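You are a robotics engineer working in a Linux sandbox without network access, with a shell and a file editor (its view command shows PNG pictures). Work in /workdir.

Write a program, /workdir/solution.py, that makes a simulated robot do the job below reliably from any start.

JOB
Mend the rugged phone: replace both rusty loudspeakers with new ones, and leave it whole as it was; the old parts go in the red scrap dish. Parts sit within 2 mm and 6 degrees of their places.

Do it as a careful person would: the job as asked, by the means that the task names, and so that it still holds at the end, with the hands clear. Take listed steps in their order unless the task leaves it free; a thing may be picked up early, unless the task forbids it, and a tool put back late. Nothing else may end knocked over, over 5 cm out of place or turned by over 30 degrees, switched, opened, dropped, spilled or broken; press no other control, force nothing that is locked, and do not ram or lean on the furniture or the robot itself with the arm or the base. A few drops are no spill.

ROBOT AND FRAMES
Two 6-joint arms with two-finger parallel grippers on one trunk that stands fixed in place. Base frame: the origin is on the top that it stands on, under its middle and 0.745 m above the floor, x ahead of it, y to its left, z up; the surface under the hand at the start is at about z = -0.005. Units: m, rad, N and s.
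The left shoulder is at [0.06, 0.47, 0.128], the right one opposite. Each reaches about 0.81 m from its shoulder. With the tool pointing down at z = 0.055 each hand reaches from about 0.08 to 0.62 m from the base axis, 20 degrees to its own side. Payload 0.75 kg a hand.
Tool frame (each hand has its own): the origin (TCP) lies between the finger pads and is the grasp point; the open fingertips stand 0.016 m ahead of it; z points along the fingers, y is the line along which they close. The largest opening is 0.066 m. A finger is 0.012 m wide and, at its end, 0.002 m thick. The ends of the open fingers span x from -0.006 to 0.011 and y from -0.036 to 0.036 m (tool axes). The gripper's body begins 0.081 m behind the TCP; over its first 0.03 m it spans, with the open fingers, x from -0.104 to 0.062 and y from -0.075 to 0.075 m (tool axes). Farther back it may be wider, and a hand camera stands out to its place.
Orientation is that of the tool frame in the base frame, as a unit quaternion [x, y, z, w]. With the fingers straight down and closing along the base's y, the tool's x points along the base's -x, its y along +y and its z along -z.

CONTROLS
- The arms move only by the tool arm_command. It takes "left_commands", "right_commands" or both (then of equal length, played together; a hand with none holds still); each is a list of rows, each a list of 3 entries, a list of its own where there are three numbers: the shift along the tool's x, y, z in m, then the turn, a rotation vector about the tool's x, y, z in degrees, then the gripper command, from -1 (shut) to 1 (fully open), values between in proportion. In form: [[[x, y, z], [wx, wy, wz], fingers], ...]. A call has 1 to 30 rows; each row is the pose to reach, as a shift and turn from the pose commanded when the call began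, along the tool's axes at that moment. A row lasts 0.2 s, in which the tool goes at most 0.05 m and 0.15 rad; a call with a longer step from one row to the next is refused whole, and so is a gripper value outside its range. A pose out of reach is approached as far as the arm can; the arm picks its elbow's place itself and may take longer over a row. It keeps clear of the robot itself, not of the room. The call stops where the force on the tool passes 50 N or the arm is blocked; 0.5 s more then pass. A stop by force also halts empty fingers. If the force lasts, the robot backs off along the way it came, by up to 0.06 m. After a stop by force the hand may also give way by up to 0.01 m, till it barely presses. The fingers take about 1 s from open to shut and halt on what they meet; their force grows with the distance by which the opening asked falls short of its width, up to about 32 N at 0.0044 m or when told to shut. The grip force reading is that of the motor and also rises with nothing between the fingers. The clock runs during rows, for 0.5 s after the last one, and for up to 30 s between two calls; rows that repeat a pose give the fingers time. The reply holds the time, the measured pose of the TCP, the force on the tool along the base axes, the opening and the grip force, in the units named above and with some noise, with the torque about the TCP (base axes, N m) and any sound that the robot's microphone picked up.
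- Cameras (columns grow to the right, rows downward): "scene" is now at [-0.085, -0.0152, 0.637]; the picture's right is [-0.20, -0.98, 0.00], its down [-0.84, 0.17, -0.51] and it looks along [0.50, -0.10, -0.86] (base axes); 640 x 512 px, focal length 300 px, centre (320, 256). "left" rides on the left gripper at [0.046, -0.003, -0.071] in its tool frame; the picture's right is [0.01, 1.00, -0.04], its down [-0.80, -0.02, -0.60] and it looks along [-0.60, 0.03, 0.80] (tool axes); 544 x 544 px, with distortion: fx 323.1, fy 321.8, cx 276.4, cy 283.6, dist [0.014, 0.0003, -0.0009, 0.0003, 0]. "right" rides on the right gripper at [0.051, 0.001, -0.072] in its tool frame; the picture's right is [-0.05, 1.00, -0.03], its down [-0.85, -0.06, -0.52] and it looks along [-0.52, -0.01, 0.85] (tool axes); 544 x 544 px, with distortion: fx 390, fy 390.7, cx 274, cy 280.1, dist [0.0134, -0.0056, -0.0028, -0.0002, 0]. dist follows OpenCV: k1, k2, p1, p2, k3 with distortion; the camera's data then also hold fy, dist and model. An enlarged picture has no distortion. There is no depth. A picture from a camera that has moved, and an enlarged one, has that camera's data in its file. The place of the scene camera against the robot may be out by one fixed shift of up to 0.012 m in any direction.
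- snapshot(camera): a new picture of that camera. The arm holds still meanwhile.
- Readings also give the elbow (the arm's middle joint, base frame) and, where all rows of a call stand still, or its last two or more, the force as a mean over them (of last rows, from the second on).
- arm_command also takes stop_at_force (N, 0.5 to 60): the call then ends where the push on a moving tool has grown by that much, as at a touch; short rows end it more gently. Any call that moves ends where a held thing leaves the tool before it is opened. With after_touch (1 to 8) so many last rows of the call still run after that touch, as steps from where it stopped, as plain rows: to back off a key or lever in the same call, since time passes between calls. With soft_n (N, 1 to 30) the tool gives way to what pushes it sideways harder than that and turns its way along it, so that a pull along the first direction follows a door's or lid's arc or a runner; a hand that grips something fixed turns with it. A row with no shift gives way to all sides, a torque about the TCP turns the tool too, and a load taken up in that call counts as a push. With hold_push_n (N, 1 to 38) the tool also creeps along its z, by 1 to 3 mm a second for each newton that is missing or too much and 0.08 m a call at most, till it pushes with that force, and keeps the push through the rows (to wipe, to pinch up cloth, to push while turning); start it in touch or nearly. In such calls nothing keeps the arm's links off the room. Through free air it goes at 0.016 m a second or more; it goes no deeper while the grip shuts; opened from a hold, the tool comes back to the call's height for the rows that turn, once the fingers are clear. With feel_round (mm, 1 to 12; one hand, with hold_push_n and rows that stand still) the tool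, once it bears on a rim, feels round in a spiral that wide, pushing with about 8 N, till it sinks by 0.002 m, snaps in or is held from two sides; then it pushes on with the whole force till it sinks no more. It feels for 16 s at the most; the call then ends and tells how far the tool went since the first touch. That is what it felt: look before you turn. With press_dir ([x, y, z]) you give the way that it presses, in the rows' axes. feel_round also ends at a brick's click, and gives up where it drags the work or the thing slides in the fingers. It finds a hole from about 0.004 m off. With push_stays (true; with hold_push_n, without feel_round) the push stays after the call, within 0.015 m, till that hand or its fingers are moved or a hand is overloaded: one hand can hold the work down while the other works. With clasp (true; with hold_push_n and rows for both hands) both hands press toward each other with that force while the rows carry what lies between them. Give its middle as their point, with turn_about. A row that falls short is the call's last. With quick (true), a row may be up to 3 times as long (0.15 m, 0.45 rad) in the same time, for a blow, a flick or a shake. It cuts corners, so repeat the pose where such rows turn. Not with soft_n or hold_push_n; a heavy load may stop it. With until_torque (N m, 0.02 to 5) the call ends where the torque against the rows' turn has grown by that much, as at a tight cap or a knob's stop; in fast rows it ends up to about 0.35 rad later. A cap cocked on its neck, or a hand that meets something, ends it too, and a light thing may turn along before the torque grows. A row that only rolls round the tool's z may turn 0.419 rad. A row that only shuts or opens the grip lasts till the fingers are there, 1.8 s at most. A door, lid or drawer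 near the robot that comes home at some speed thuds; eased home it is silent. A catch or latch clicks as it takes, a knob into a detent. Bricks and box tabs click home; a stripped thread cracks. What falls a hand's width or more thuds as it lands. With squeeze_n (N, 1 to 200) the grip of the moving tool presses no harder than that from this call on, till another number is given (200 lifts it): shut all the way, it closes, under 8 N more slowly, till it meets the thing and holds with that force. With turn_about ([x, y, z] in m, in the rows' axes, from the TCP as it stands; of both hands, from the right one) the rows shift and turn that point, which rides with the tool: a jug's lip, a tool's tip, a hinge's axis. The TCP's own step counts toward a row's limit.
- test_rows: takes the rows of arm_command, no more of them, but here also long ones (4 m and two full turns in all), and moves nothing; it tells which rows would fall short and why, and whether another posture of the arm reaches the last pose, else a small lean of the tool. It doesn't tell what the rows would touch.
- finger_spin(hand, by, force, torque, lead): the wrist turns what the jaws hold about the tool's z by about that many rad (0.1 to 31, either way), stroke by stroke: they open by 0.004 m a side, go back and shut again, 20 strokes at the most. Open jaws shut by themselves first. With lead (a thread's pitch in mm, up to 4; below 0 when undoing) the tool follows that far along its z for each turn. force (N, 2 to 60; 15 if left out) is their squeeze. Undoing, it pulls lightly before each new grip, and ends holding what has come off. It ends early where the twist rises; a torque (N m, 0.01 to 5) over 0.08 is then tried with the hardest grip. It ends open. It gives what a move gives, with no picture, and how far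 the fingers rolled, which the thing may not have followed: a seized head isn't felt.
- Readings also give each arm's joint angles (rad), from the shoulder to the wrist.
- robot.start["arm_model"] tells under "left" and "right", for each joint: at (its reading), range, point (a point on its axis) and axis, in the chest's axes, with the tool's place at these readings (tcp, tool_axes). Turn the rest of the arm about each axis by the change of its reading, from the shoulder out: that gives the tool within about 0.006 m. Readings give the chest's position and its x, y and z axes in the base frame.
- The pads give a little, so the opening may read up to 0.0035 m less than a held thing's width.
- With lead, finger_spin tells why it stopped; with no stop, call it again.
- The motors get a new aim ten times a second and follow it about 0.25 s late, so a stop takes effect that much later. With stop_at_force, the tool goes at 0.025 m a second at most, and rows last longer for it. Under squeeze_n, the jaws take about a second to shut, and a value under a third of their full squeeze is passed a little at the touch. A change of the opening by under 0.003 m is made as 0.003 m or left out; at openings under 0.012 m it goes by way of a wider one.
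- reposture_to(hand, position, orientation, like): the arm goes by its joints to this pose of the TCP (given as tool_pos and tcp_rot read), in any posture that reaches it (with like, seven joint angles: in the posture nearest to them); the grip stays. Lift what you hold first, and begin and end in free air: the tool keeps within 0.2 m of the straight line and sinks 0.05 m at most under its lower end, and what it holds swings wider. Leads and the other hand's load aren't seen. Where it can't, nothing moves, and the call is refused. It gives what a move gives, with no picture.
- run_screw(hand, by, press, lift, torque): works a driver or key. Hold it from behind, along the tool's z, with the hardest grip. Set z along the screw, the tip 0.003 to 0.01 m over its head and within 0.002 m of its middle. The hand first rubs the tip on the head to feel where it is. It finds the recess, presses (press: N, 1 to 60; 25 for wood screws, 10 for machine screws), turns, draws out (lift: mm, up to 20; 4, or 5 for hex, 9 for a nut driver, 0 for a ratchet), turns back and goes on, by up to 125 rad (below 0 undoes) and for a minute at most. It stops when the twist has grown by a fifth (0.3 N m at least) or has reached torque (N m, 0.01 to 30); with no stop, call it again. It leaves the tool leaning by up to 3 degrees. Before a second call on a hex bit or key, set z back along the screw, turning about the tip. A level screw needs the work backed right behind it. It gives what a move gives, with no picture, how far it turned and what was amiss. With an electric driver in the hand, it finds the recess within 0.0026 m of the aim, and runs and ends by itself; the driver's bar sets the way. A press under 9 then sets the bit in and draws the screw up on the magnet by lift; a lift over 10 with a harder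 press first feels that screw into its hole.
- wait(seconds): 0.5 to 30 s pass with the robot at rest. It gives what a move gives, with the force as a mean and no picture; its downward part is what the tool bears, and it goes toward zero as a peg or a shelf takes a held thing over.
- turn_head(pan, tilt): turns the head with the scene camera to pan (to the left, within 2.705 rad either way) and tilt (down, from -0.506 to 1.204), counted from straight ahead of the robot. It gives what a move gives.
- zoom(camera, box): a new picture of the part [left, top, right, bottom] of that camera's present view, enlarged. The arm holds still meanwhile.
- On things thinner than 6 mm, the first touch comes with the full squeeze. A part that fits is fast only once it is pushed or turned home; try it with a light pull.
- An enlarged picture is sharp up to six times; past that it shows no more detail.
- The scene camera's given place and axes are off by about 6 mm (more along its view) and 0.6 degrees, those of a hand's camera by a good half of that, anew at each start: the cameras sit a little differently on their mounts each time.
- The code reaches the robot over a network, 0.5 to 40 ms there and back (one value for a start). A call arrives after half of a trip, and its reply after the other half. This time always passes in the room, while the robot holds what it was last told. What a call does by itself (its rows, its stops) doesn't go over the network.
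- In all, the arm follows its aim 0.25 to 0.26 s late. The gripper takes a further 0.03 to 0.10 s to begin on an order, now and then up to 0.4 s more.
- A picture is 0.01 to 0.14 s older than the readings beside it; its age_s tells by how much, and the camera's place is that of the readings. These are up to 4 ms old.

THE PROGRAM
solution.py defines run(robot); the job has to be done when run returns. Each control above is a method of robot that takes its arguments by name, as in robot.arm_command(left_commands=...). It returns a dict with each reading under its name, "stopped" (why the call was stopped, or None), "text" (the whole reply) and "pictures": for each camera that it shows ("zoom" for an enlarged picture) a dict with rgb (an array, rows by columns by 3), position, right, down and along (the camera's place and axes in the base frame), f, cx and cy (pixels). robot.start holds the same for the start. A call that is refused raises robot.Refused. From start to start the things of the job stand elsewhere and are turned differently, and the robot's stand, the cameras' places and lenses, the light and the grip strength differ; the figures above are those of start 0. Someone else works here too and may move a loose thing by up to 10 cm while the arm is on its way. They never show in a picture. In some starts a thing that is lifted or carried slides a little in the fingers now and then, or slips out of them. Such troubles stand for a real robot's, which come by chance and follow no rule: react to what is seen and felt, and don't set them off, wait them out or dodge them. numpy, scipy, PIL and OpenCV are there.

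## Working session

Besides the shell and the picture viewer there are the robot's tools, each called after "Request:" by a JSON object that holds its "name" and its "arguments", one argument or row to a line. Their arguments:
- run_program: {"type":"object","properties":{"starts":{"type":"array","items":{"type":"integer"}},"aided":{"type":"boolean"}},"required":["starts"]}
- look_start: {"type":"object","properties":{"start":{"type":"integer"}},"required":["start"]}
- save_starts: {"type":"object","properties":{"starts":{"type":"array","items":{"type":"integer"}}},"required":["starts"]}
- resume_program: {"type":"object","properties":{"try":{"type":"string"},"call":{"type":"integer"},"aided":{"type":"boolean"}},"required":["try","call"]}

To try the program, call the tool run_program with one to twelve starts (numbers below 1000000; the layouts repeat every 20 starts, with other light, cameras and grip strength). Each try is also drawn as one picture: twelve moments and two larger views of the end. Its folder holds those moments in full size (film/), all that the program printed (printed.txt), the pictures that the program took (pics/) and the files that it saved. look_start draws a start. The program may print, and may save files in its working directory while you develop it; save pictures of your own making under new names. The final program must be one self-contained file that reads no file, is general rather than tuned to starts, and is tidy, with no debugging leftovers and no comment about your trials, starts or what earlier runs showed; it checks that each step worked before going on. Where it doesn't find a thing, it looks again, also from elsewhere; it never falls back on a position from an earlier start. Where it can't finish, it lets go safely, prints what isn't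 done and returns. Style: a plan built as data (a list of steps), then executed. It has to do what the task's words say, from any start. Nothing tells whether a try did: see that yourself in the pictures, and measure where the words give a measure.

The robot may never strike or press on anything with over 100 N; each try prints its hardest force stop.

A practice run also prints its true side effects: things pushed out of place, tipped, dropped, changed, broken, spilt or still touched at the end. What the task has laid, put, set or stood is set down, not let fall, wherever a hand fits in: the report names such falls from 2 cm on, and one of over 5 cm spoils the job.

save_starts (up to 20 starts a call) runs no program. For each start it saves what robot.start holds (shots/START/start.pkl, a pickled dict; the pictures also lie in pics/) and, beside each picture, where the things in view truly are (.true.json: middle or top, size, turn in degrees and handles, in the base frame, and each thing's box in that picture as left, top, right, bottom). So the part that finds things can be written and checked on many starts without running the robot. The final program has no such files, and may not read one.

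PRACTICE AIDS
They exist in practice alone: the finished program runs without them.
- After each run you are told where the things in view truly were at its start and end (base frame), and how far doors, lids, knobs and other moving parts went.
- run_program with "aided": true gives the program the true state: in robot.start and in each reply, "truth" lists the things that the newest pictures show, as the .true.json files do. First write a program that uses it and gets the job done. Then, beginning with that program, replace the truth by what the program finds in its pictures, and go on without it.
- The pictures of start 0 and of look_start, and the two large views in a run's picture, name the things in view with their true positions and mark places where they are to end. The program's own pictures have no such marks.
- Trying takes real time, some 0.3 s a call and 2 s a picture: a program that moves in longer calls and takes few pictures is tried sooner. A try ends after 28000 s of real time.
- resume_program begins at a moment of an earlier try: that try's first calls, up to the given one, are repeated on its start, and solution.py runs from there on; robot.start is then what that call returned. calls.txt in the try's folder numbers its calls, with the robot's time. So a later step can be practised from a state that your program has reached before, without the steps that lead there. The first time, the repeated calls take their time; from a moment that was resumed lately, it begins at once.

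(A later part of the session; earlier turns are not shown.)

Request:
{"name": "run_program", "arguments": {
  "starts": [115,109,117,100,101,106,112,118],
  "aided": true
}}

```text
start 115: the program ran to its end; ended at 471 s after 454 calls; force stops 0; side effects: none; picture: runs/047_start115/film.png
truly, at the start (base frame, m): clamped rugged phone middle [0.238, 0.164, 0.014], turned -106.0 degrees; new loudspeaker middle [0.28, -0.091, 0.01], turned 91.0 degrees; new loudspeaker middle [0.205, -0.099, 0.01], turned 100.0 degrees; phone back cover middle [0.238, 0.164, 0.029], turned -106.0 degrees; red scrap dish top [0.2, -0.204, 0.003], turned 47.0 degrees; phone job board middle [0.234, 0.045, 0.0], turned -84.0 degrees; rugged phone leaflet middle [0.483, 0.113, 0.116], turned -84.0 degrees; red scrap dish middle [0.2, -0.204, 0.007], turned 47.0 degrees
truly, at the end (base frame, m): clamped rugged phone middle [0.238, 0.164, 0.014], turned -106.0 degrees; phone back cover middle [0.238, 0.164, 0.029], turned -106.0 degrees; rusty loudspeaker middle [0.211, -0.215, 0.007], turned -43.0 degrees; rusty loudspeaker middle [0.188, -0.196, 0.007], turned 137.0 degrees; red scrap dish top [0.2, -0.204, 0.003], turned 47.0 degrees; lead box middle [0.139, -0.652, 0.016], turned 8.0 degrees; wrapped phone middle [0.304, -0.689, 0.002], turned 4.0 degrees; red scrap dish middle [0.2, -0.204, 0.007], turned 47.0 degrees; teal mailer left inner wall middle [0.14, -0.74, -0.006], turned to 0.0 degrees (shut 90.0, open 0.0); teal mailer left wall top middle [0.143, -0.771, -0.006], turned to 0.0 degrees (shut 90.0, open 0.0); teal mailer left back ear middle [0.23, -0.8, -0.006], turned to 0.0 degrees (shut 90.0, open 0.0); teal mailer left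 lid wing middle [0.318, -0.799, -0.006], turned to 0.0 degrees (shut 90.0, open 0.0); teal mailer left outer wall middle [0.147, -0.802, -0.006], turned to -0.0 degrees (shut 90.0, open 0.0); rugged phone leaflet middle [0.483, 0.113, 0.116], turned -84.0 degrees; phone job board middle [0.234, 0.045, 0.0], turned -84.0 degrees
truly, parts that move: teal mailer left inner wall turns from 90 (shut) to 0 (open) degrees: 0 at the start, 0 to 0 on the way, 0 at the end; teal mailer left wall top turns from 90 (shut) to 0 (open) degrees: 0 at the start, 0 to 0 on the way, 0 at the end; teal mailer left back ear turns from 90 (shut) to 0 (open) degrees: 0 at the start, 0 to 0 on the way, 0 at the end; teal mailer left lid wing turns from 90 (shut) to 0 (open) degrees: 0 at the start, 0 to 0 on the way, 0 at the end; teal mailer left outer wall turns from 90 (shut) to 0 (open) degrees: -0 at the start, -0 to -0 on the way, -0 at the end
Setback: DROP cover left the tool [243. 240.  70.].
Setback: DROP rusty loudspeaker left the tool [214.  40.  53.].
Setback: DROP new loudspeaker left the tool [222.  32.  41.].
The phone is mended.

start 109: the program ran to its end; ended at 626 s after 624 calls; force stops 0; side effects: none; picture: runs/047_start109/film.png
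truly, at the start (base frame, m): clamped rugged phone middle [0.257, 0.134, 0.014], turned -89.0 degrees; new loudspeaker middle [0.271, -0.061, 0.009], turned -87.0 degrees; new loudspeaker middle [0.205, -0.071, 0.009], turned -78.0 degrees; phone back cover middle [0.257, 0.134, 0.03], turned -89.0 degrees; red scrap dish top [0.31, -0.14, 0.002], turned -70.0 degrees; red scrap dish middle [0.31, -0.14, 0.006], turned -70.0 degrees; rugged phone leaflet middle [0.496, 0.068, 0.124], turned -89.0 degrees; phone job board middle [0.225, 0.06, -0.001], turned -82.0 degrees
truly, at the end (base frame, m): clamped rugged phone middle [0.257, 0.133, 0.014], turned -89.0 degrees; phone back cover middle [0.257, 0.133, 0.03], turned -89.0 degrees; rusty loudspeaker middle [0.295, -0.147, 0.006], turned -160.0 degrees; rusty loudspeaker middle [0.325, -0.135, 0.006], turned 20.0 degrees; red scrap dish top [0.31, -0.141, 0.002], turned -70.0 degrees; lead box middle [0.149, -0.634, 0.002], turned -34.0 degrees; wrapped phone middle [0.265, -0.681, 0.001], turned 0.0 degrees; teal mailer left inner wall middle [0.097, -0.72, -0.006], turned to 0.0 degrees (shut 90.0, open 0.0); teal mailer left lid wing middle [0.27, -0.792, -0.006], turned to 0.0 degrees (shut 90.0, open 0.0); red scrap dish middle [0.31, -0.141, 0.006], turned -70.0 degrees; teal mailer left wall top middle [0.098, -0.751, -0.006], turned to 0.0 degrees (shut 90.0, open 0.0); teal mailer left back ear middle [0.183, -0.786, -0.006], turned to 0.0 degrees (shut 90.0, open 0.0); teal mailer left outer wall middle [0.099, -0.782, -0.006], turned to -0.0 degrees (shut 90.0, open 0.0); teal mailer left front ear middle [0.016, -0.792, -0.006], turned to -0.0 degrees (shut 90.0, open 0.0); phone job board middle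 [0.225, 0.059, -0.001], turned -82.0 degrees; teal mailer lid middle [0.273, -0.896, -0.006], turned to -0.0 degrees (shut 90.0, open 0.0)
truly, parts that move: teal mailer left inner wall turns from 90 (shut) to 0 (open) degrees: 0 at the start, 0 to 0 on the way, 0 at the end; teal mailer left wall top turns from 90 (shut) to 0 (open) degrees: 0 at the start, 0 to 0 on the way, 0 at the end; teal mailer left back ear turns from 90 (shut) to 0 (open) degrees: 0 at the start, 0 to 0 on the way, 0 at the end; teal mailer left lid wing turns from 90 (shut) to 0 (open) degrees: 0 at the start, 0 to 0 on the way, 0 at the end; teal mailer left outer wall turns from 90 (shut) to 0 (open) degrees: -0 at the start, -0 to -0 on the way, -0 at the end; teal mailer left front ear turns from 90 (shut) to 0 (open) degrees: -0 at the start, -0 to -0 on the way, -0 at the end; teal mailer lid turns from 90 (shut) to 0 (open) degrees: -0 at the start, -0 to -0 on the way, -0 at the end
Setback: DROP rusty loudspeaker left the tool [304.  11.  54.].
Setback: stopped in row 15 (right hand): the held thing left the tool; the commanded pose is now the measured one.
Setback: DROP rusty loudspeaker left the tool [ 265. -116.   42.].
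Setback: DROP new loudspeaker left the tool [256. 121.  54.].
The phone is mended.

start 117: the program ran to its end; ended at 519 s after 524 calls; force stops 0; side effects: none; picture: runs/047_start117/film.png
truly, at the start (base frame, m): clamped rugged phone middle [0.284, 0.069, 0.018], turned -75.0 degrees; new loudspeaker middle [0.273, -0.14, 0.013], turned 83.0 degrees; new loudspeaker middle [0.197, -0.138, 0.013], turned 92.0 degrees; phone back cover middle [0.284, 0.069, 0.032], turned -75.0 degrees; red scrap dish top [0.123, -0.111, 0.006], turned 88.0 degrees; rugged phone leaflet middle [0.497, -0.081, 0.118], turned -94.0 degrees; phone job board middle [0.245, 0.004, 0.003], turned -92.0 degrees; red scrap dish middle [0.123, -0.111, 0.009], turned 88.0 degrees
truly, at the end (base frame, m): clamped rugged phone middle [0.284, 0.069, 0.018], turned -75.0 degrees; phone back cover middle [0.284, 0.069, 0.032], turned -75.0 degrees; rusty loudspeaker middle [0.123, -0.124, 0.01], turned -92.0 degrees; rusty loudspeaker middle [0.125, -0.104, 0.01], turned 88.0 degrees; red scrap dish top [0.123, -0.111, 0.006], turned 88.0 degrees; wrapped phone middle [0.199, -0.774, 0.004], turned -6.0 degrees; lead box middle [0.042, -0.709, 0.006], turned -2.0 degrees; red scrap dish middle [0.123, -0.111, 0.009], turned 88.0 degrees
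truly, parts that move: teal mailer left inner wall turns from 90 (shut) to 0 (open) degrees: 0 at the start, 0 to 0 on the way, 0 at the end; teal mailer left lid wing turns from 90 (shut) to 0 (open) degrees: 0 at the start, 0 to 0 on the way, 0 at the end; teal mailer left wall top turns from 90 (shut) to 0 (open) degrees: 0 at the start, 0 to 0 on the way, 0 at the end; teal mailer left back ear turns from 90 (shut) to 0 (open) degrees: 0 at the start, 0 to 0 on the way, 0 at the end
Setback: DROP rusty loudspeaker left the tool [245.  12.  56.].
Setback: DROP rusty loudspeaker left the tool [204. -13.  56.].
Setback: DROP new loudspeaker left the tool [ 254. -102.   41.].
The phone is mended.

start 100: the program ran to its end; ended at 1529 s after 1164 calls; force stops 0; side effects: none; picture: runs/047_start100/film.png
truly, at the start (base frame, m): clamped rugged phone middle [0.229, 0.09, 0.017], turned -114.0 degrees; new loudspeaker middle [0.225, -0.119, 0.011], turned -96.0 degrees; new loudspeaker middle [0.142, -0.109, 0.011], turned -79.0 degrees; phone back cover middle [0.229, 0.09, 0.032], turned -114.0 degrees; red scrap dish top [0.138, -0.189, 0.004], turned -99.0 degrees; rugged phone leaflet middle [0.449, 0.006, 0.125], turned -88.0 degrees; red scrap dish middle [0.138, -0.189, 0.008], turned -99.0 degrees; phone job board middle [0.198, 0.017, 0.001], turned -91.0 degrees
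truly, at the end (base frame, m): clamped rugged phone middle [0.229, 0.088, 0.017], turned -114.0 degrees; phone back cover middle [0.229, 0.088, 0.032], turned -114.0 degrees; rusty loudspeaker middle [0.136, -0.206, 0.008], turned 81.0 degrees; rusty loudspeaker middle [0.145, -0.168, 0.008], turned 81.0 degrees; red scrap dish top [0.138, -0.19, 0.004], turned -99.0 degrees; red scrap dish middle [0.138, -0.19, 0.008], turned -99.0 degrees
truly, parts that move: teal mailer left inner wall turns from 90 (shut) to 0 (open) degrees: 0 at the start, 0 to 0 on the way, 0 at the end; teal mailer left lid wing turns from 90 (shut) to 0 (open) degrees: 0 at the start, 0 to 0 on the way, 0 at the end; teal mailer left back ear turns from 90 (shut) to 0 (open) degrees: 0 at the start, 0 to 0 on the way, 0 at the end; teal mailer left wall top turns from 90 (shut) to 0 (open) degrees: 0 at the start, 0 to 0 on the way, 0 at the end; teal mailer left outer wall turns from 90 (shut) to 0 (open) degrees: -0 at the start, -0 to -0 on the way, -0 at the end
Setback: DROP rusty loudspeaker left the tool [251. -30.  54.].
Setback: the rusty loudspeaker is not where it was.
Setback: DROP rusty loudspeaker left the tool [200. -75.  51.].
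Setback: DROP rusty loudspeaker left the tool [188. -91.  49.].
Setback: stopped in row 4 (left hand): the held thing left the tool; the commanded pose is now the measured one.
Setback: the hand does not come to rest at the new loudspeaker.
Setback: the new loudspeaker is not where it was.
Setback: the hand does not come to rest at the new loudspeaker.
Setback: the new loudspeaker is not where it was.
Setback: the new loudspeaker is not where it was.
Setback: the new loudspeaker is not where it was.
The phone is mended.

start 101: the program ran to its end; ended at 522 s after 534 calls; force stops 0; side effects: none; picture: runs/047_start101/film.png
truly, at the start (base frame, m): clamped rugged phone middle [0.352, 0.023, 0.02], turned -104.0 degrees; new loudspeaker middle [0.355, -0.095, 0.016], turned 86.0 degrees; new loudspeaker middle [0.278, -0.095, 0.016], turned 95.0 degrees; phone back cover middle [0.352, 0.023, 0.035], turned -104.0 degrees; red scrap dish top [0.288, -0.189, 0.008], turned -52.0 degrees; red scrap dish middle [0.288, -0.189, 0.012], turned -52.0 degrees; phone job board middle [0.321, 0.05, 0.005], turned -89.0 degrees; rugged phone leaflet middle [0.579, 0.037, 0.124], turned -87.0 degrees
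truly, at the end (base frame, m): clamped rugged phone middle [0.352, 0.022, 0.02], turned -104.0 degrees; phone back cover middle [0.352, 0.022, 0.035], turned -104.0 degrees; rusty loudspeaker middle [0.272, -0.2, 0.012], turned -141.0 degrees; rusty loudspeaker middle [0.298, -0.179, 0.012], turned 39.0 degrees; red scrap dish top [0.288, -0.189, 0.008], turned -52.0 degrees; wrapped phone middle [0.367, -0.651, 0.006], turned -22.0 degrees; lead box middle [0.114, -0.659, 0.008], turned 37.0 degrees; red scrap dish middle [0.288, -0.189, 0.012], turned -52.0 degrees; teal mailer left inner wall middle [0.154, -0.734, -0.001], turned to 0.0 degrees (shut 90.0, open 0.0); teal mailer left wall top middle [0.155, -0.765, -0.001], turned to 0.0 degrees (shut 90.0, open 0.0); teal mailer left back ear middle [0.238, -0.803, -0.001], turned to 0.0 degrees (shut 90.0, open 0.0); teal mailer left outer wall middle [0.155, -0.796, -0.001], turned to -0.0 degrees (shut 90.0, open 0.0); teal mailer left lid wing middle [0.326, -0.811, -0.001], turned to 0.0 degrees (shut 90.0, open 0.0); teal mailer left front ear middle [0.072, -0.804, -0.001], turned to -0.0 degrees (shut 90.0, open 0.0); phone job board middle [0.322, 0.05, 0.005], turned -89.0 degrees
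truly, parts that move: teal mailer left inner wall turns from 90 (shut) to 0 (open) degrees: 0 at the start, 0 to 0 on the way, 0 at the end; teal mailer left back ear turns from 90 (shut) to 0 (open) degrees: 0 at the start, 0 to 0 on the way, 0 at the end; teal mailer left outer wall turns from 90 (shut) to 0 (open) degrees: -0 at the start, -0 to -0 on the way, -0 at the end; teal mailer left lid wing turns from 90 (shut) to 0 (open) degrees: 0 at the start, 0 to 0 on the way, 0 at the end; teal mailer left front ear turns from 90 (shut) to 0 (open) degrees: -0 at the start, -0 to -0 on the way, -0 at the end; teal mailer left wall top turns from 90 (shut) to 0 (open) degrees: 0 at the start, 0 to 0 on the way, 0 at the end
Setback: DROP cover left the tool [330. 212.  79.].
Setback: DROP rusty loudspeaker left the tool [350. -68.  62.].
Setback: DROP rusty loudspeaker left the tool [347. -79.  68.].
Setback: the rusty loudspeaker is not where it was.
The phone is mended.

start 106: the program ran to its end; ended at 527 s after 524 calls; force stops 0; side effects: none; picture: runs/047_start106/film.png
truly, at the start (base frame, m): clamped rugged phone middle [0.266, 0.159, 0.019], turned -86.0 degrees; new loudspeaker middle [0.291, -0.11, 0.014], turned -86.0 degrees; new loudspeaker middle [0.215, -0.127, 0.014], turned 172.0 degrees; phone back cover middle [0.266, 0.159, 0.034], turned -86.0 degrees; red scrap dish top [0.289, -0.197, 0.007], turned 104.0 degrees; phone job board middle [0.239, 0.019, 0.004], turned -81.0 degrees; red scrap dish middle [0.289, -0.197, 0.011], turned 104.0 degrees; rugged phone leaflet middle [0.514, 0.113, 0.127], turned -82.0 degrees
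truly, at the end (base frame, m): clamped rugged phone middle [0.266, 0.159, 0.019], turned -86.0 degrees; phone back cover middle [0.266, 0.159, 0.034], turned -87.0 degrees; rusty loudspeaker middle [0.27, -0.202, 0.011], turned -166.0 degrees; rusty loudspeaker middle [0.303, -0.193, 0.011], turned 15.0 degrees; red scrap dish top [0.289, -0.197, 0.007], turned 104.0 degrees; lead box middle [0.196, -0.688, 0.007], turned 10.0 degrees; wrapped phone middle [0.362, -0.721, 0.006], turned 6.0 degrees; red scrap dish middle [0.289, -0.197, 0.011], turned 104.0 degrees; rugged phone leaflet middle [0.514, 0.113, 0.127], turned -82.0 degrees
truly, parts that move: teal mailer left lid wing turns from 90 (shut) to 0 (open) degrees: 0 at the start, 0 to 0 on the way, 0 at the end; teal mailer left back ear turns from 90 (shut) to 0 (open) degrees: 0 at the start, 0 to 0 on the way, 0 at the end; teal mailer left outer wall turns from 90 (shut) to 0 (open) degrees: -0 at the start, -0 to -0 on the way, -0 at the end; teal mailer left front ear turns from 90 (shut) to 0 (open) degrees: -0 at the start, -0 to -0 on the way, -0 at the end; teal mailer left inner wall turns from 90 (shut) to 0 (open) degrees: 0 at the start, 0 to 0 on the way, 0 at the end
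Setback: DROP rusty loudspeaker left the tool [184.  58.  61.].
Setback: DROP rusty loudspeaker left the tool [195.  62.  57.].
Setback: DROP rusty loudspeaker left the tool [207.  -2.  59.].
The phone is mended.

start 112: the program ran to its end; ended at 470 s after 443 calls; force stops 0; side effects: none; picture: runs/047_start112/film.png
truly, at the start (base frame, m): clamped rugged phone middle [0.349, 0.028, 0.014], turned -110.0 degrees; new loudspeaker middle [0.298, -0.109, 0.008], turned 174.0 degrees; new loudspeaker middle [0.242, -0.092, 0.008], turned -82.0 degrees; phone back cover middle [0.349, 0.028, 0.029], turned -110.0 degrees; red scrap dish top [0.275, -0.182, 0.001], turned 86.0 degrees; phone job board middle [0.291, 0.023, -0.003], turned -94.0 degrees; red scrap dish middle [0.275, -0.182, 0.004], turned 86.0 degrees; rugged phone leaflet middle [0.556, 0.03, 0.122], turned -98.0 degrees
truly, at the end (base frame, m): clamped rugged phone middle [0.349, 0.028, 0.014], turned -110.0 degrees; phone back cover middle [0.349, 0.028, 0.029], turned -110.0 degrees; rusty loudspeaker middle [0.275, -0.198, 0.005], turned -94.0 degrees; rusty loudspeaker middle [0.276, -0.165, 0.005], turned -94.0 degrees; red scrap dish top [0.275, -0.182, 0.001], turned 86.0 degrees; wrapped phone middle [0.198, -0.709, -0.001], turned -67.0 degrees; red scrap dish middle [0.275, -0.182, 0.004], turned 86.0 degrees; lead box middle [-0.005, -0.654, 0.014], turned 12.0 degrees; teal mailer left inner wall middle [0.01, -0.738, -0.008], turned to 0.0 degrees (shut 90.0, open 0.0)
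truly, parts that move: teal mailer left inner wall turns from 90 (shut) to 0 (open) degrees: 0 at the start, 0 to 0 on the way, 0 at the end; teal mailer left lid wing turns from 90 (shut) to 0 (open) degrees: 0 at the start, 0 to 0 on the way, 0 at the end; teal mailer left back ear turns from 90 (shut) to 0 (open) degrees: 0 at the start, 0 to 0 on the way, 0 at the end; teal mailer left outer wall turns from 90 (shut) to 0 (open) degrees: -0 at the start, -0 to -0 on the way, -0 at the end
Setback: DROP rusty loudspeaker left the tool [286. -66.  51.].
The phone is mended.

start 118: the program ran to its end; ended at 846 s after 679 calls; force stops 0; side effects: none; picture: runs/047_start118/film.png
truly, at the start (base frame, m): clamped rugged phone middle [0.294, 0.124, 0.021], turned -99.0 degrees; new loudspeaker middle [0.295, -0.105, 0.016], turned -99.0 degrees; new loudspeaker middle [0.218, -0.1, 0.016], turned -90.0 degrees; phone back cover middle [0.294, 0.124, 0.037], turned -99.0 degrees; red scrap dish top [0.3, -0.212, 0.009], turned 176.0 degrees; rugged phone leaflet middle [0.544, 0.138, 0.121], turned -99.0 degrees; red scrap dish middle [0.3, -0.212, 0.013], turned 176.0 degrees; phone job board middle [0.273, 0.042, 0.005], turned -94.0 degrees
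truly, at the end (base frame, m): clamped rugged phone middle [0.294, 0.124, 0.021], turned -99.0 degrees; phone back cover middle [0.294, 0.124, 0.037], turned -99.0 degrees; rusty loudspeaker middle [0.303, -0.228, 0.013], turned 86.0 degrees; rusty loudspeaker middle [0.303, -0.203, 0.013], turned -94.0 degrees; red scrap dish top [0.301, -0.213, 0.009], turned 176.0 degrees; wrapped phone middle [0.228, -0.648, 0.007], turned -18.0 degrees; red scrap dish middle [0.301, -0.213, 0.013], turned 176.0 degrees; lead box middle [0.063, -0.642, 0.009], turned -4.0 degrees; teal mailer left inner wall middle [0.052, -0.697, -0.001], turned to 0.0 degrees (shut 90.0, open 0.0); teal mailer left lid wing middle [0.213, -0.792, -0.001], turned to 0.0 degrees (shut 90.0, open 0.0); teal mailer left back ear middle [0.128, -0.774, -0.001], turned to 0.0 degrees (shut 90.0, open 0.0); teal mailer left wall top middle [0.049, -0.728, -0.001], turned to 0.0 degrees (shut 90.0, open 0.0); teal mailer left outer wall middle [0.045, -0.759, -0.001], turned to -0.0 degrees (shut 90.0, open 0.0); rugged phone leaflet middle [0.544, 0.138, 0.121], turned -99.0 degrees; teal mailer left front ear middle [-0.038, -0.758, -0.001], turned to -0.0 degrees (shut 90.0, open 0.0); phone job board middle [0.273, 0.042, 0.005], turned -94.0 degrees
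truly, parts that move: teal mailer left inner wall turns from 90 (shut) to 0 (open) degrees: 0 at the start, 0 to 0 on the way, 0 at the end; teal mailer left wall top turns from 90 (shut) to 0 (open) degrees: 0 at the start, 0 to 0 on the way, 0 at the end; teal mailer left back ear turns from 90 (shut) to 0 (open) degrees: 0 at the start, 0 to 0 on the way, 0 at the end; teal mailer left lid wing turns from 90 (shut) to 0 (open) degrees: 0 at the start, 0 to 0 on the way, 0 at the end; teal mailer left outer wall turns from 90 (shut) to 0 (open) degrees: -0 at the start, -0 to -0 on the way, -0 at the end; teal mailer left front ear turns from 90 (shut) to 0 (open) degrees: -0 at the start, -0 to -0 on the way, -0 at the end
Setback: DROP rusty loudspeaker left the tool [272.  13.  63.].
Setback: DROP rusty loudspeaker left the tool [205. 144.  61.].
Setback: DROP rusty loudspeaker left the tool [227.  85.  57.].
Setback: the hand does not come to rest at the rusty loudspeaker.
Setback: stopped in row 16 (right hand): the held thing left the tool; the commanded pose is now the measured one.
The phone is mended.
```

```bash
cd /workdir && cp -r src dev/v5 && W=170 ./tr 047 100 | grep -v '^[0-9]* c[0-9]' | awk '/left the tool; the comm/{f=1} f' | head -150
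```

```text
ls: cannot access '/workdir/runs/039_start100': No such file or directory
sed: can't read /trace.txt: No such file or directory
```

View /workdir/runs/047_start100/film.png

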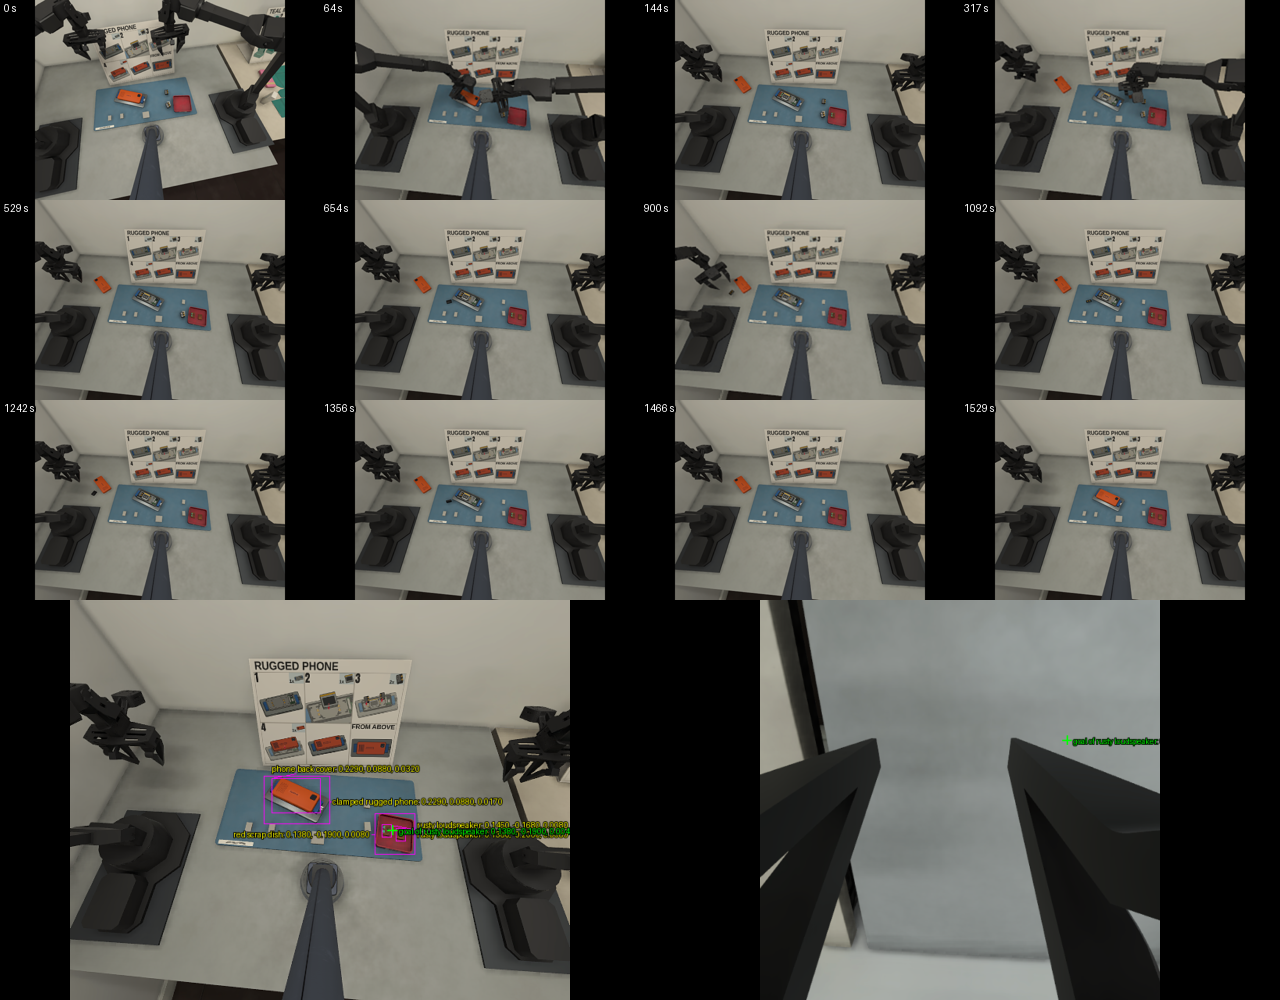

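```bash
cd /workdir && W=150 ./tr 47 100 | grep -v '^[0-9]* c[0-9]' | awk '/left the tool; the comm/{f=1} f' | grep -v 'PHONE\|settle' | head -190
```

```text
426 !! [] stopped in row 4 (left hand): the held thing left the tool; the commanded pose is now the measured one
426 SETBACK stopped in row 4 (left hand): the held thing left the tool; the commanded pose is now the measured one
428 == fit_speaker 2
432 m389 scene NEW 0.93 [5.6 -5.7 13.4 -0.7 0.7 0 ]
433 m390 scene NEW 0.01 [1. 2.6 -2.3 -18.9 -9.3 0.3]
443 m427 scene NEW 0.25 [2.1 -10.7 -13.3 -15.8 -10.2 -31. ]
444 m447 scene NEW 0.28 [-0.6 5.7 20.9 -18.8 -47. 10.8]
444 m448 scene NEW1 1.0 [-1.4 2. 7.1 0.1 -1. 4.9]
444 m449 scene NEW2 0.08 [0.3 -3.7 -8.7 1.6 0.1 -25.2]
444 seat_error [-1. -0.3 0 0 0 0.3]
444 seat_error [69.4 0.3 0 0 0 -179.7]
444 - pick_up left new loudspeaker 180 8
449 m450 left NEW 0.28 [26.2 -2.8 37.5 -6.7 -9.3 5.3]
449 m451 left NEW1 0.82 [12.4 -4.6 -6.5 -2.4 -11.7 2.1]
449 m452 left NEW2 0.28 [11.8 -3.4 -7.8 0.4 0.2 -13.3]
452 m453 left NEW1 0.77 [-1.1 -0.7 0 0.4 0.7 0.1]
455 m454 left NEW1 0.82 [0.2 0.1 -0.1 1.7 8.2 -1.2]
459 m455 left NEW1 0.88 [-0.2 -0.3 0.3 0.5 0.9 -0.5]
460 grasp w 0.029 of 30.2 hold [-0.2 -0.5 0.7 -0.2 -2. -0.3] head 180 lean 8 q [1.4 0.7 1.1 0.1 1.2 -0.8]
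462 - turn_face_up left
462 - lay_down left 
475 lower 30.6/2 29.3/2 27.0/3 24.6/2 23.2/2 21.4/1 21.0/10 21.0/17
483 m456 scene NEW 0.26 [-4.1 -2.2 1.6 6.4 -14.6 1.7]
483 m457 scene NEW1 1.0 [-2.7 -0.3 -1.4 -2.9 -9.9 -1.5]
483 m458 scene NEW2 0.54 [7.7 2.1 -16. 1.7 -0.2 0.4]
487 m459 left NEW 0.28 [4.5 2.3 1.5 -1.9 -10.8 0.9]
487 m460 left NEW1 1.0 [4.6 2.7 0.4 0.3 6.2 2. ]
487 m461 left NEW2 0.3 [-11. -3.5 31.7 1.8 -0.1 2.7]
487 - pick_up left new loudspeaker 0 -35
491 m462 left NEW 0.23 [7.7 -1.8 28.1 -31.1 -8.5 12.4]
491 m463 left NEW1 1.0 [-0.3 -0.6 3.4 -7.2 4.1 2.4]
491 m464 left NEW2 0.07 [2.8 -0.9 10.9 -0.7 0.7 24.8]
494 m465 left NEW1 0.78 [0.4 -0.6 0.2 -4.5 2.8 -0.8]
497 m466 left NEW1 0.56 [-0.1 -0.3 0.9 -4.3 -1.4 -0.2]
502 m467 left NEW1 0.56 [0.2 0.3 -0.6 13.9 0 0.3]
506 m468 left NEW1 0.78 [-0.3 0 0 -0.9 0.6 -0.1]
511 m469 left NEW1 0.67 [0 0.1 -0.1 3.2 2.2 0.3]
516 m470 left NEW1 0.78 [-0.1 -0.5 0.2 -11.2 -2.7 -0.3]
516 SETBACK the hand does not come to rest at the new loudspeaker
518 == fit_speaker 2
523 m472 scene NEW 0.93 [8.5 -8. 19.2 -1.9 0.5 0.2]
524 m473 scene NEW 0.26 [4.6 0.5 -8.8 5.6 -17.5 1. ]
524 m474 scene NEW1 0.93 [1.5 1.7 -4.2 -3.2 -11.3 -1.8]
524 m475 scene NEW2 0.57 [-1.9 -0.4 5.1 0.1 -0.1 -0.1]
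524 seat_error [-1. -0.4 0 0 0 0.5]
524 seat_error [69.3 0.4 0 0 0 -179.5]
524 - pick_up left new loudspeaker 180 0
529 m476 left NEW 0.29 [-0.2 4.7 0.9 -10.2 -40.5 13.2]
529 m477 left NEW1 1.0 [5.2 2.8 -3.5 0.3 -16.2 1.7]
529 m478 left NEW2 0.0 [-0.1 0.2 0.2 0 0 12. ]
532 m479 left NEW1 1.0 [0.7 -0.7 0.2 -0.3 0.9 0.7]
534 m480 left NEW1 1.0 [-0.6 -0.5 -0.3 0.3 2.5 -0.3]
536 m481 left NEW1 0.94 [0 -0.2 0.1 -0.4 1.4 0.5]
537 grasp w 0.029 of 30.2 hold [0.3 -0.6 -0.5 0.3 -11.3 0.8] head 180 lean 0 q [ 1.1 0.1 2.2 0 0.9 -1.7]
539 - turn_face_up left
539 - lay_down left 
556 lower 31.7/2 29.4/2 27.8/2 25.4/2 23.5/2 21.5/2 20.3/3 17.9/3 15.2/3 14.7/11 14.3/19
563 m482 scene NEW 0.28 [-0.9 0.9 2.3 10.9 21.8 -3.8]
563 m483 scene NEW1 0.84 [-10.7 2.2 -3.5 -0.9 3.1 -0.9]
563 m484 scene NEW2 0.66 [-19.6 3.7 -13.2 0.7 -0.6 -2.3]
573 m540 scene NEW 0.26 [-1.1 1.2 0.4 -7.9 -8.2 -8.5]
573 m541 scene NEW1 0.89 [-1. 0.9 0.4 0 -0.1 -2.5]
573 m542 scene NEW2 0.32 [11. -1.7 -12.7 -0.8 -0.3 -3.2]
577 m543 left NEW 0.22 [-19.3 -0.6 -25.2 -10 -17.8 9.8]
577 m544 left NEW1 0.94 [-0.6 0.1 -6.9 -0.2 -13.8 1.3]
577 m545 left NEW2 0.26 [0.8 1.2 -4.4 -0.2 -1. -12. ]
577 - pick_up left new loudspeaker 180 -35
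581 m546 left NEW 0.31 [8.9 -1.9 4.7 1. -14.4 1.9]
581 m547 left NEW1 1.0 [8.6 -1.9 3.9 1.9 -7.4 1.6]
581 m548 left NEW2 0.04 [-1. -3.5 -5.4 -0.4 -0.3 15.7]
584 m549 left NEW1 1.0 [-1.1 -0.3 -0.3 -0.6 1.3 -0.3]
586 m550 left NEW1 1.0 [-0.3 -0.6 0.5 -0.7 1.8 0 ]
589 m551 left NEW1 1.0 [-0.1 -0.4 0.3 -0.3 1.7 0 ]
590 grasp w 0.0288 of 30.2 hold [0.7 0.1 -0.2 -0.2 -2.3 0 ] head 180 lean -35 q [ 0.8 0 2.6 -0.7 1. -0.6]
602 lower 34.1/2 32.4/2 30.5/2 28.6/2 26.2/2 24.2/3 22.6/3 21.5/7 21.4/14
610 m552 scene NEW 0.56 [0.4 -4.3 5. 16.7 -7.2 -15.5]
610 m553 scene NEW1 0.44 [-10.5 -3.9 8.2 15.9 -9.3 -15.4]
610 m554 scene NEW2 1.0 [-17.6 -2.9 0.4 0.1 -0.2 0.6]
614 m555 left NEW 0.53 [-9.5 -0.8 13. 0.9 45.9 3.1]
614 m556 left NEW1 0.37 [-6.8 -2. 7.8 -2.2 48.4 12.1]
614 m557 left NEW2 0.7 [1.3 -0.2 -8.9 0.5 -1.1 0.7]
614 - pick_up left new loudspeaker 0 -8
617 m558 left NEW 0.48 [-12.1 -0.7 23.6 0.6 53.7 2.8]
617 m559 left NEW1 0.26 [-2.7 0.3 1.5 33.9 -25.9 8. ]
617 m560 left NEW2 0.4 [-3.1 -0.4 1.4 -0.5 -1.7 0.5]
617 SETBACK the new loudspeaker is not where it was
619 == fit_speaker 2
624 m562 scene NEW 0.93 [8.4 -8.2 19.6 -1.9 0.5 0 ]
625 m563 scene NEW 0.43 [-16.5 6.2 3.6 4. -31.6 -5.9]
635 m619 scene NEW 0.95 [-13.5 1.1 5.9 -16.3 7.4 -17.1]
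635 seat_error [-0.8 -0.4 0 0 0 0.5]
635 seat_error [69.2 0.4 0 0 0 -179.5]
635 - pick_up left new loudspeaker 180 16
639 m620 left NEW 0.41 [-8.2 0.9 14.4 8.8 -27. 9.6]
639 m621 left NEW1 0.65 [2.9 2.8 17.2 6.9 -12.8 13.1]
639 m622 left NEW2 0.79 [-3.5 1.4 9.6 1.2 -0.9 17.2]
642 m623 left NEW2 0.69 [1.6 -1. 0.1 0.2 0.3 0.8]
644 m624 left NEW2 0.79 [-0.6 0.1 -0.3 0 0 -0.4]
647 m625 left NEW2 0.84 [0.8 -0.4 1.1 0 -0.1 -0.1]
648 grasp w 0.029 of 30.2 hold [-0.5 -0.9 0.6 -1.1 -0.8 0.2] head 180 lean 16 q [0 -0.2 2.6 0.3 0.9 -2.2]
650 - turn_face_up left
650 - lay_down left 
662 lower 31.3/2 28.9/2 27.7/2 25.7/4 25.7/10 25.7/16
670 m626 scene NEW 0.91 [-13.9 0.8 7.2 10.8 29.6 9.9]
670 m627 scene NEW1 0.62 [-8.1 0.1 11.7 11.3 30.6 10.8]
670 m628 scene NEW2 0.86 [-1.1 0.8 1.8 -0.1 1.1 -0.5]
674 m629 left NEW 0.65 [-1.3 1.3 19. 11. 34.5 -5.9]
674 m630 left NEW1 0.82 [8.3 -0.5 17.7 7.2 30.4 -9.4]
674 m631 left NEW2 1.0 [12.9 -1.5 11.2 0.1 0.1 -13.5]
674 - pick_up left new loudspeaker 0 -8
678 m632 left NEW 0.69 [-4.6 1.7 14.5 11.7 48.1 -8.9]
678 m633 left NEW1 0.33 [17.4 3.3 -18.4 11.1 38.8 -7.3]
678 m634 left NEW2 1.0 [10.6 -1.6 0.2 0.1 0.1 -13.8]
681 m635 left NEW2 0.79 [-0.2 -0.7 0.3 0.4 -0.2 0.2]
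684 m636 left NEW2 0.82 [0.1 0 0.5 0.1 -0.1 0 ]
700 m637 left NEW2 0.49 [0.6 -0.4 -0.8 -0.2 -0.5 -0.1]
710 m638 left NEW2 0.85 [0.2 -0.1 -0.6 0.1 -0.2 -0.2]
717 m639 left NEW2 0.85 [0 -0.1 0.4 0.1 0 0.4]
722 m640 left NEW2 0.82 [-0.3 0.3 0 0 0 -0.2]
722 SETBACK the hand does not come to rest at the new loudspeaker
724 == fit_speaker 2
729 m642 scene NEW 0.93 [8.5 -8. 19.6 -1.9 0.4 0 ]
730 m643 scene NEW 0.92 [-14.8 -1.1 4.2 10.6 29.4 9.6]
730 m644 scene NEW1 0.62 [-9.8 -2.1 10.3 11.4 30.5 10.6]
730 m645 scene NEW2 1.0 [-4.7 -1.6 4. 0.8 -0.3 0 ]
730 seat_error [-0.9 -0.4 0 0 0 0.5]
730 seat_error [69.3 0.4 0 0 0 -179.5]
730 - pick_up left new loudspeaker 270 0
734 m646 left NEW 0.46 [2.5 3.3 5.9 -0.2 -37.8 0.2]
734 m647 left NEW1 0.21 [11.3 -12. -5.5 32.2 1.9 13.5]
734 m648 left NEW2 0.88 [6.4 1.2 -2.8 0.1 -1.7 0.4]
737 m649 left NEW2 0.93 [-0.1 -0.5 1.8 0 0 -0.4]
739 m650 left NEW2 0.93 [-0.4 0.4 0 -0.2 -0.1 0 ]
743 m651 left NEW2 0.88 [0.2 -0.6 0.8 0 0 -0.2]
744 grasp w 0.0068 of 30.2 hold [0.5 -0.4 0.2 1.9 0.1 0.2] head 270 lean 0 q [ 1. 0.1 2.2 0 0.9 -0.2]
746 - turn_face_up left
746 - lay_down left 
763 lower 36.9/3 35.0/2 33.4/2 31.3/2 29.9/2 27.0/2 25.5/3 23.6/2 21.2/1 20.0/2 18.8/11 18.7/21
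770 m652 scene NEW 0.95 [-7.4 0.3 6.4 -10.7 8.7 -11.7]
774 m653 left NEW 0.67 [-9.3 -0.1 9.4 -2.9 32.2 12.1]
774 m654 left NEW1 0.69 [1. 2. 6.1 -5.6 35.2 9.7]
774 m655 left NEW2 0.77 [5. 2.8 0.2 -1.2 0.5 11.4]
774 SETBACK the new loudspeaker is not where it was
776 == fit_speaker 2
781 m657 scene NEW 0.93 [8.2 -8.2 19.4 -1.9 0.4 0 ]
782 m658 scene NEW 0.95 [-3.4 0 7.8 -11.7 7.6 0.7]
782 seat_error [-0.9 -0.4 0 0 0 0.5]
782 seat_error [69.3 0.4 0 0 0 -179.5]
782 - pick_up left new loudspeaker 270 0
785 m659 left NEW 0.45 [-2.3 -4.9 -1.5 -14.8 -6.9 13.6]
785 m660 left NEW1 0.45 [6.1 -4.5 -26.5 -19.2 52.4 4. ]
785 m661 left NEW2 0.93 [4.9 1.6 -2.9 0 0 12.1]
788 m662 left NEW2 0.69 [0.4 -0.2 0.1 0.2 0.3 0.3]
790 m663 left NEW2 0.69 [-0.1 0.1 0.6 0.5 -0.4 -0.2]
793 m664 left NEW2 0.52 [0.4 -0.8 0.2 0.7 0.1 0.3]
794 grasp w 0.007 of 30.2 hold [0.9 -0.3 0.3 -0.1 -1.5 0.1] head 270 lean 0 q [ 0.3 -0.2 2.6 0 0.8 -0.1]
796 - turn_face_up left
796 - lay_down left 
808 lower 28.5/3 26.0/2 24.3/2 22.3/5 22.3/10 22.3/17
815 m665 scene NEW 0.91 [-18. -0.7 10.3 10.7 30.3 9.5]
815 m666 scene NEW1 0.76 [-26.2 -5. 39.8 4.4 34.5 3.7]
815 m667 scene NEW2 0.97 [-2.9 -0.1 1. 0 0.3 -0.6]
819 m668 left NEW 0.68 [5.9 1.1 10 15.5 29.9 -1. ]
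819 m669 left NEW1 0.82 [8.6 -0.8 20.1 7.3 29.1 -9. ]
819 m670 left NEW2 1.0 [13. -1.9 13.8 0.1 0.1 -13.4]
819 - pick_up left new loudspeaker 0 -8
823 m671 left NEW 0.68 [1.5 1.4 -2.5 16.6 44.6 -3.1]
823 m672 left NEW1 0.68 [6.1 -0.7 8.9 8.1 51.3 -10.5]
823 m673 left NEW2 1.0 [10.8 -1.8 0.3 0.1 0.1 -13.7]
826 m674 left NEW2 0.77 [-0.2 -0.7 0.1 -0.1 -0.1 0.1]
828 m675 left NEW2 0.8 [0.1 -0.1 0.6 0 0 0 ]
830 m676 left NEW2 0.76 [-0.3 -0.3 0.5 0 0 0.1]
831 grasp w 0.029 of 30.2 hold [0.3 0.4 -0.2 -0.2 0 0 ] head 0 lean -8 q [0.9 0.1 2.2 0.2 0.9 1.2]
844 lower 42.7/2 40.5/2 38.5/2 36.6/2 34.2/3 32.2/2 30.0/1 28.4/2 27.1/4 27.0/8
851 m677 scene NEW 0.23 [-16.1 1.9 -1.8 -42.4 -14.6 -16.7]
851 m678 scene NEW1 0.9 [-16.5 0.1 -2.3 -11. -12.3 -6.4]
851 m679 scene NEW2 0.57 [-17.1 -1.3 2.2 0 0.1 -2.4]
855 m680 left NEW 0.28 [4.9 3.3 0.4 1.7 -10.4 4.2]
855 m681 left NEW1 1.0 [5. 3.3 -0.6 -0.1 3.1 4. ]
855 m682 left NEW2 0.0 [-0.2 1.3 4.6 0 0 4.4]
855 - pick_up left new loudspeaker 0 -35
859 m683 left NEW 0.27 [-0.1 1.1 5.1 4.8 9.1 2.1]
859 m684 left NEW1 0.44 [0.1 0.1 3.6 -11.7 3.5 4.7]
859 m685 left NEW2 0.02 [3.5 0.2 12.9 0.1 1.4 28.1]
859 SETBACK the new loudspeaker is not where it was
861 == fit_speaker 2
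866 m687 scene NEW 0.93 [6.6 -6.6 15.8 -1.1 0.6 -0.1]
867 m688 scene NEW 0.26 [4.6 3. -4.1 38.8 -19.2 14.6]
877 m744 scene NEW 0.26 [1.6 1.4 -0.2 22.9 -15.8 5.8]
877 m745 scene NEW1 0.93 [0.7 0.8 0.3 -3.7 -8. -4. ]
```

```bash
cd /workdir && cat ov.py | head -30; python3 ov.py 47:100:463,467,477,554,560,619,628,634,652,655,678,684
```

```text
exec(open('/workdir/dev/env2.py').read())
ims=[]
for a in sys.argv[1:]:
    run,st,ks=a.split(':'); L=load(int(run),st); M=meas(int(run),st)
    for k in map(int,ks.split(',')):
        m=M[k]; v,t=mview(L,m); T=inverse(v.pose)@m['T']; sm=t.shape.half[0]<20 and v.focal[0]<500
        im=overlay(v,T,t.shape.edges(T,t.scale,True),3 if sm else 1,500 if sm else None); cv2.putText(im,f'{st}:{k}',(5,25),0,.8,(255,255,0),2); ims.append(im)
mont(ims,'tmp/a.png',3 if len(ims)!=4 else 2,.9)
```

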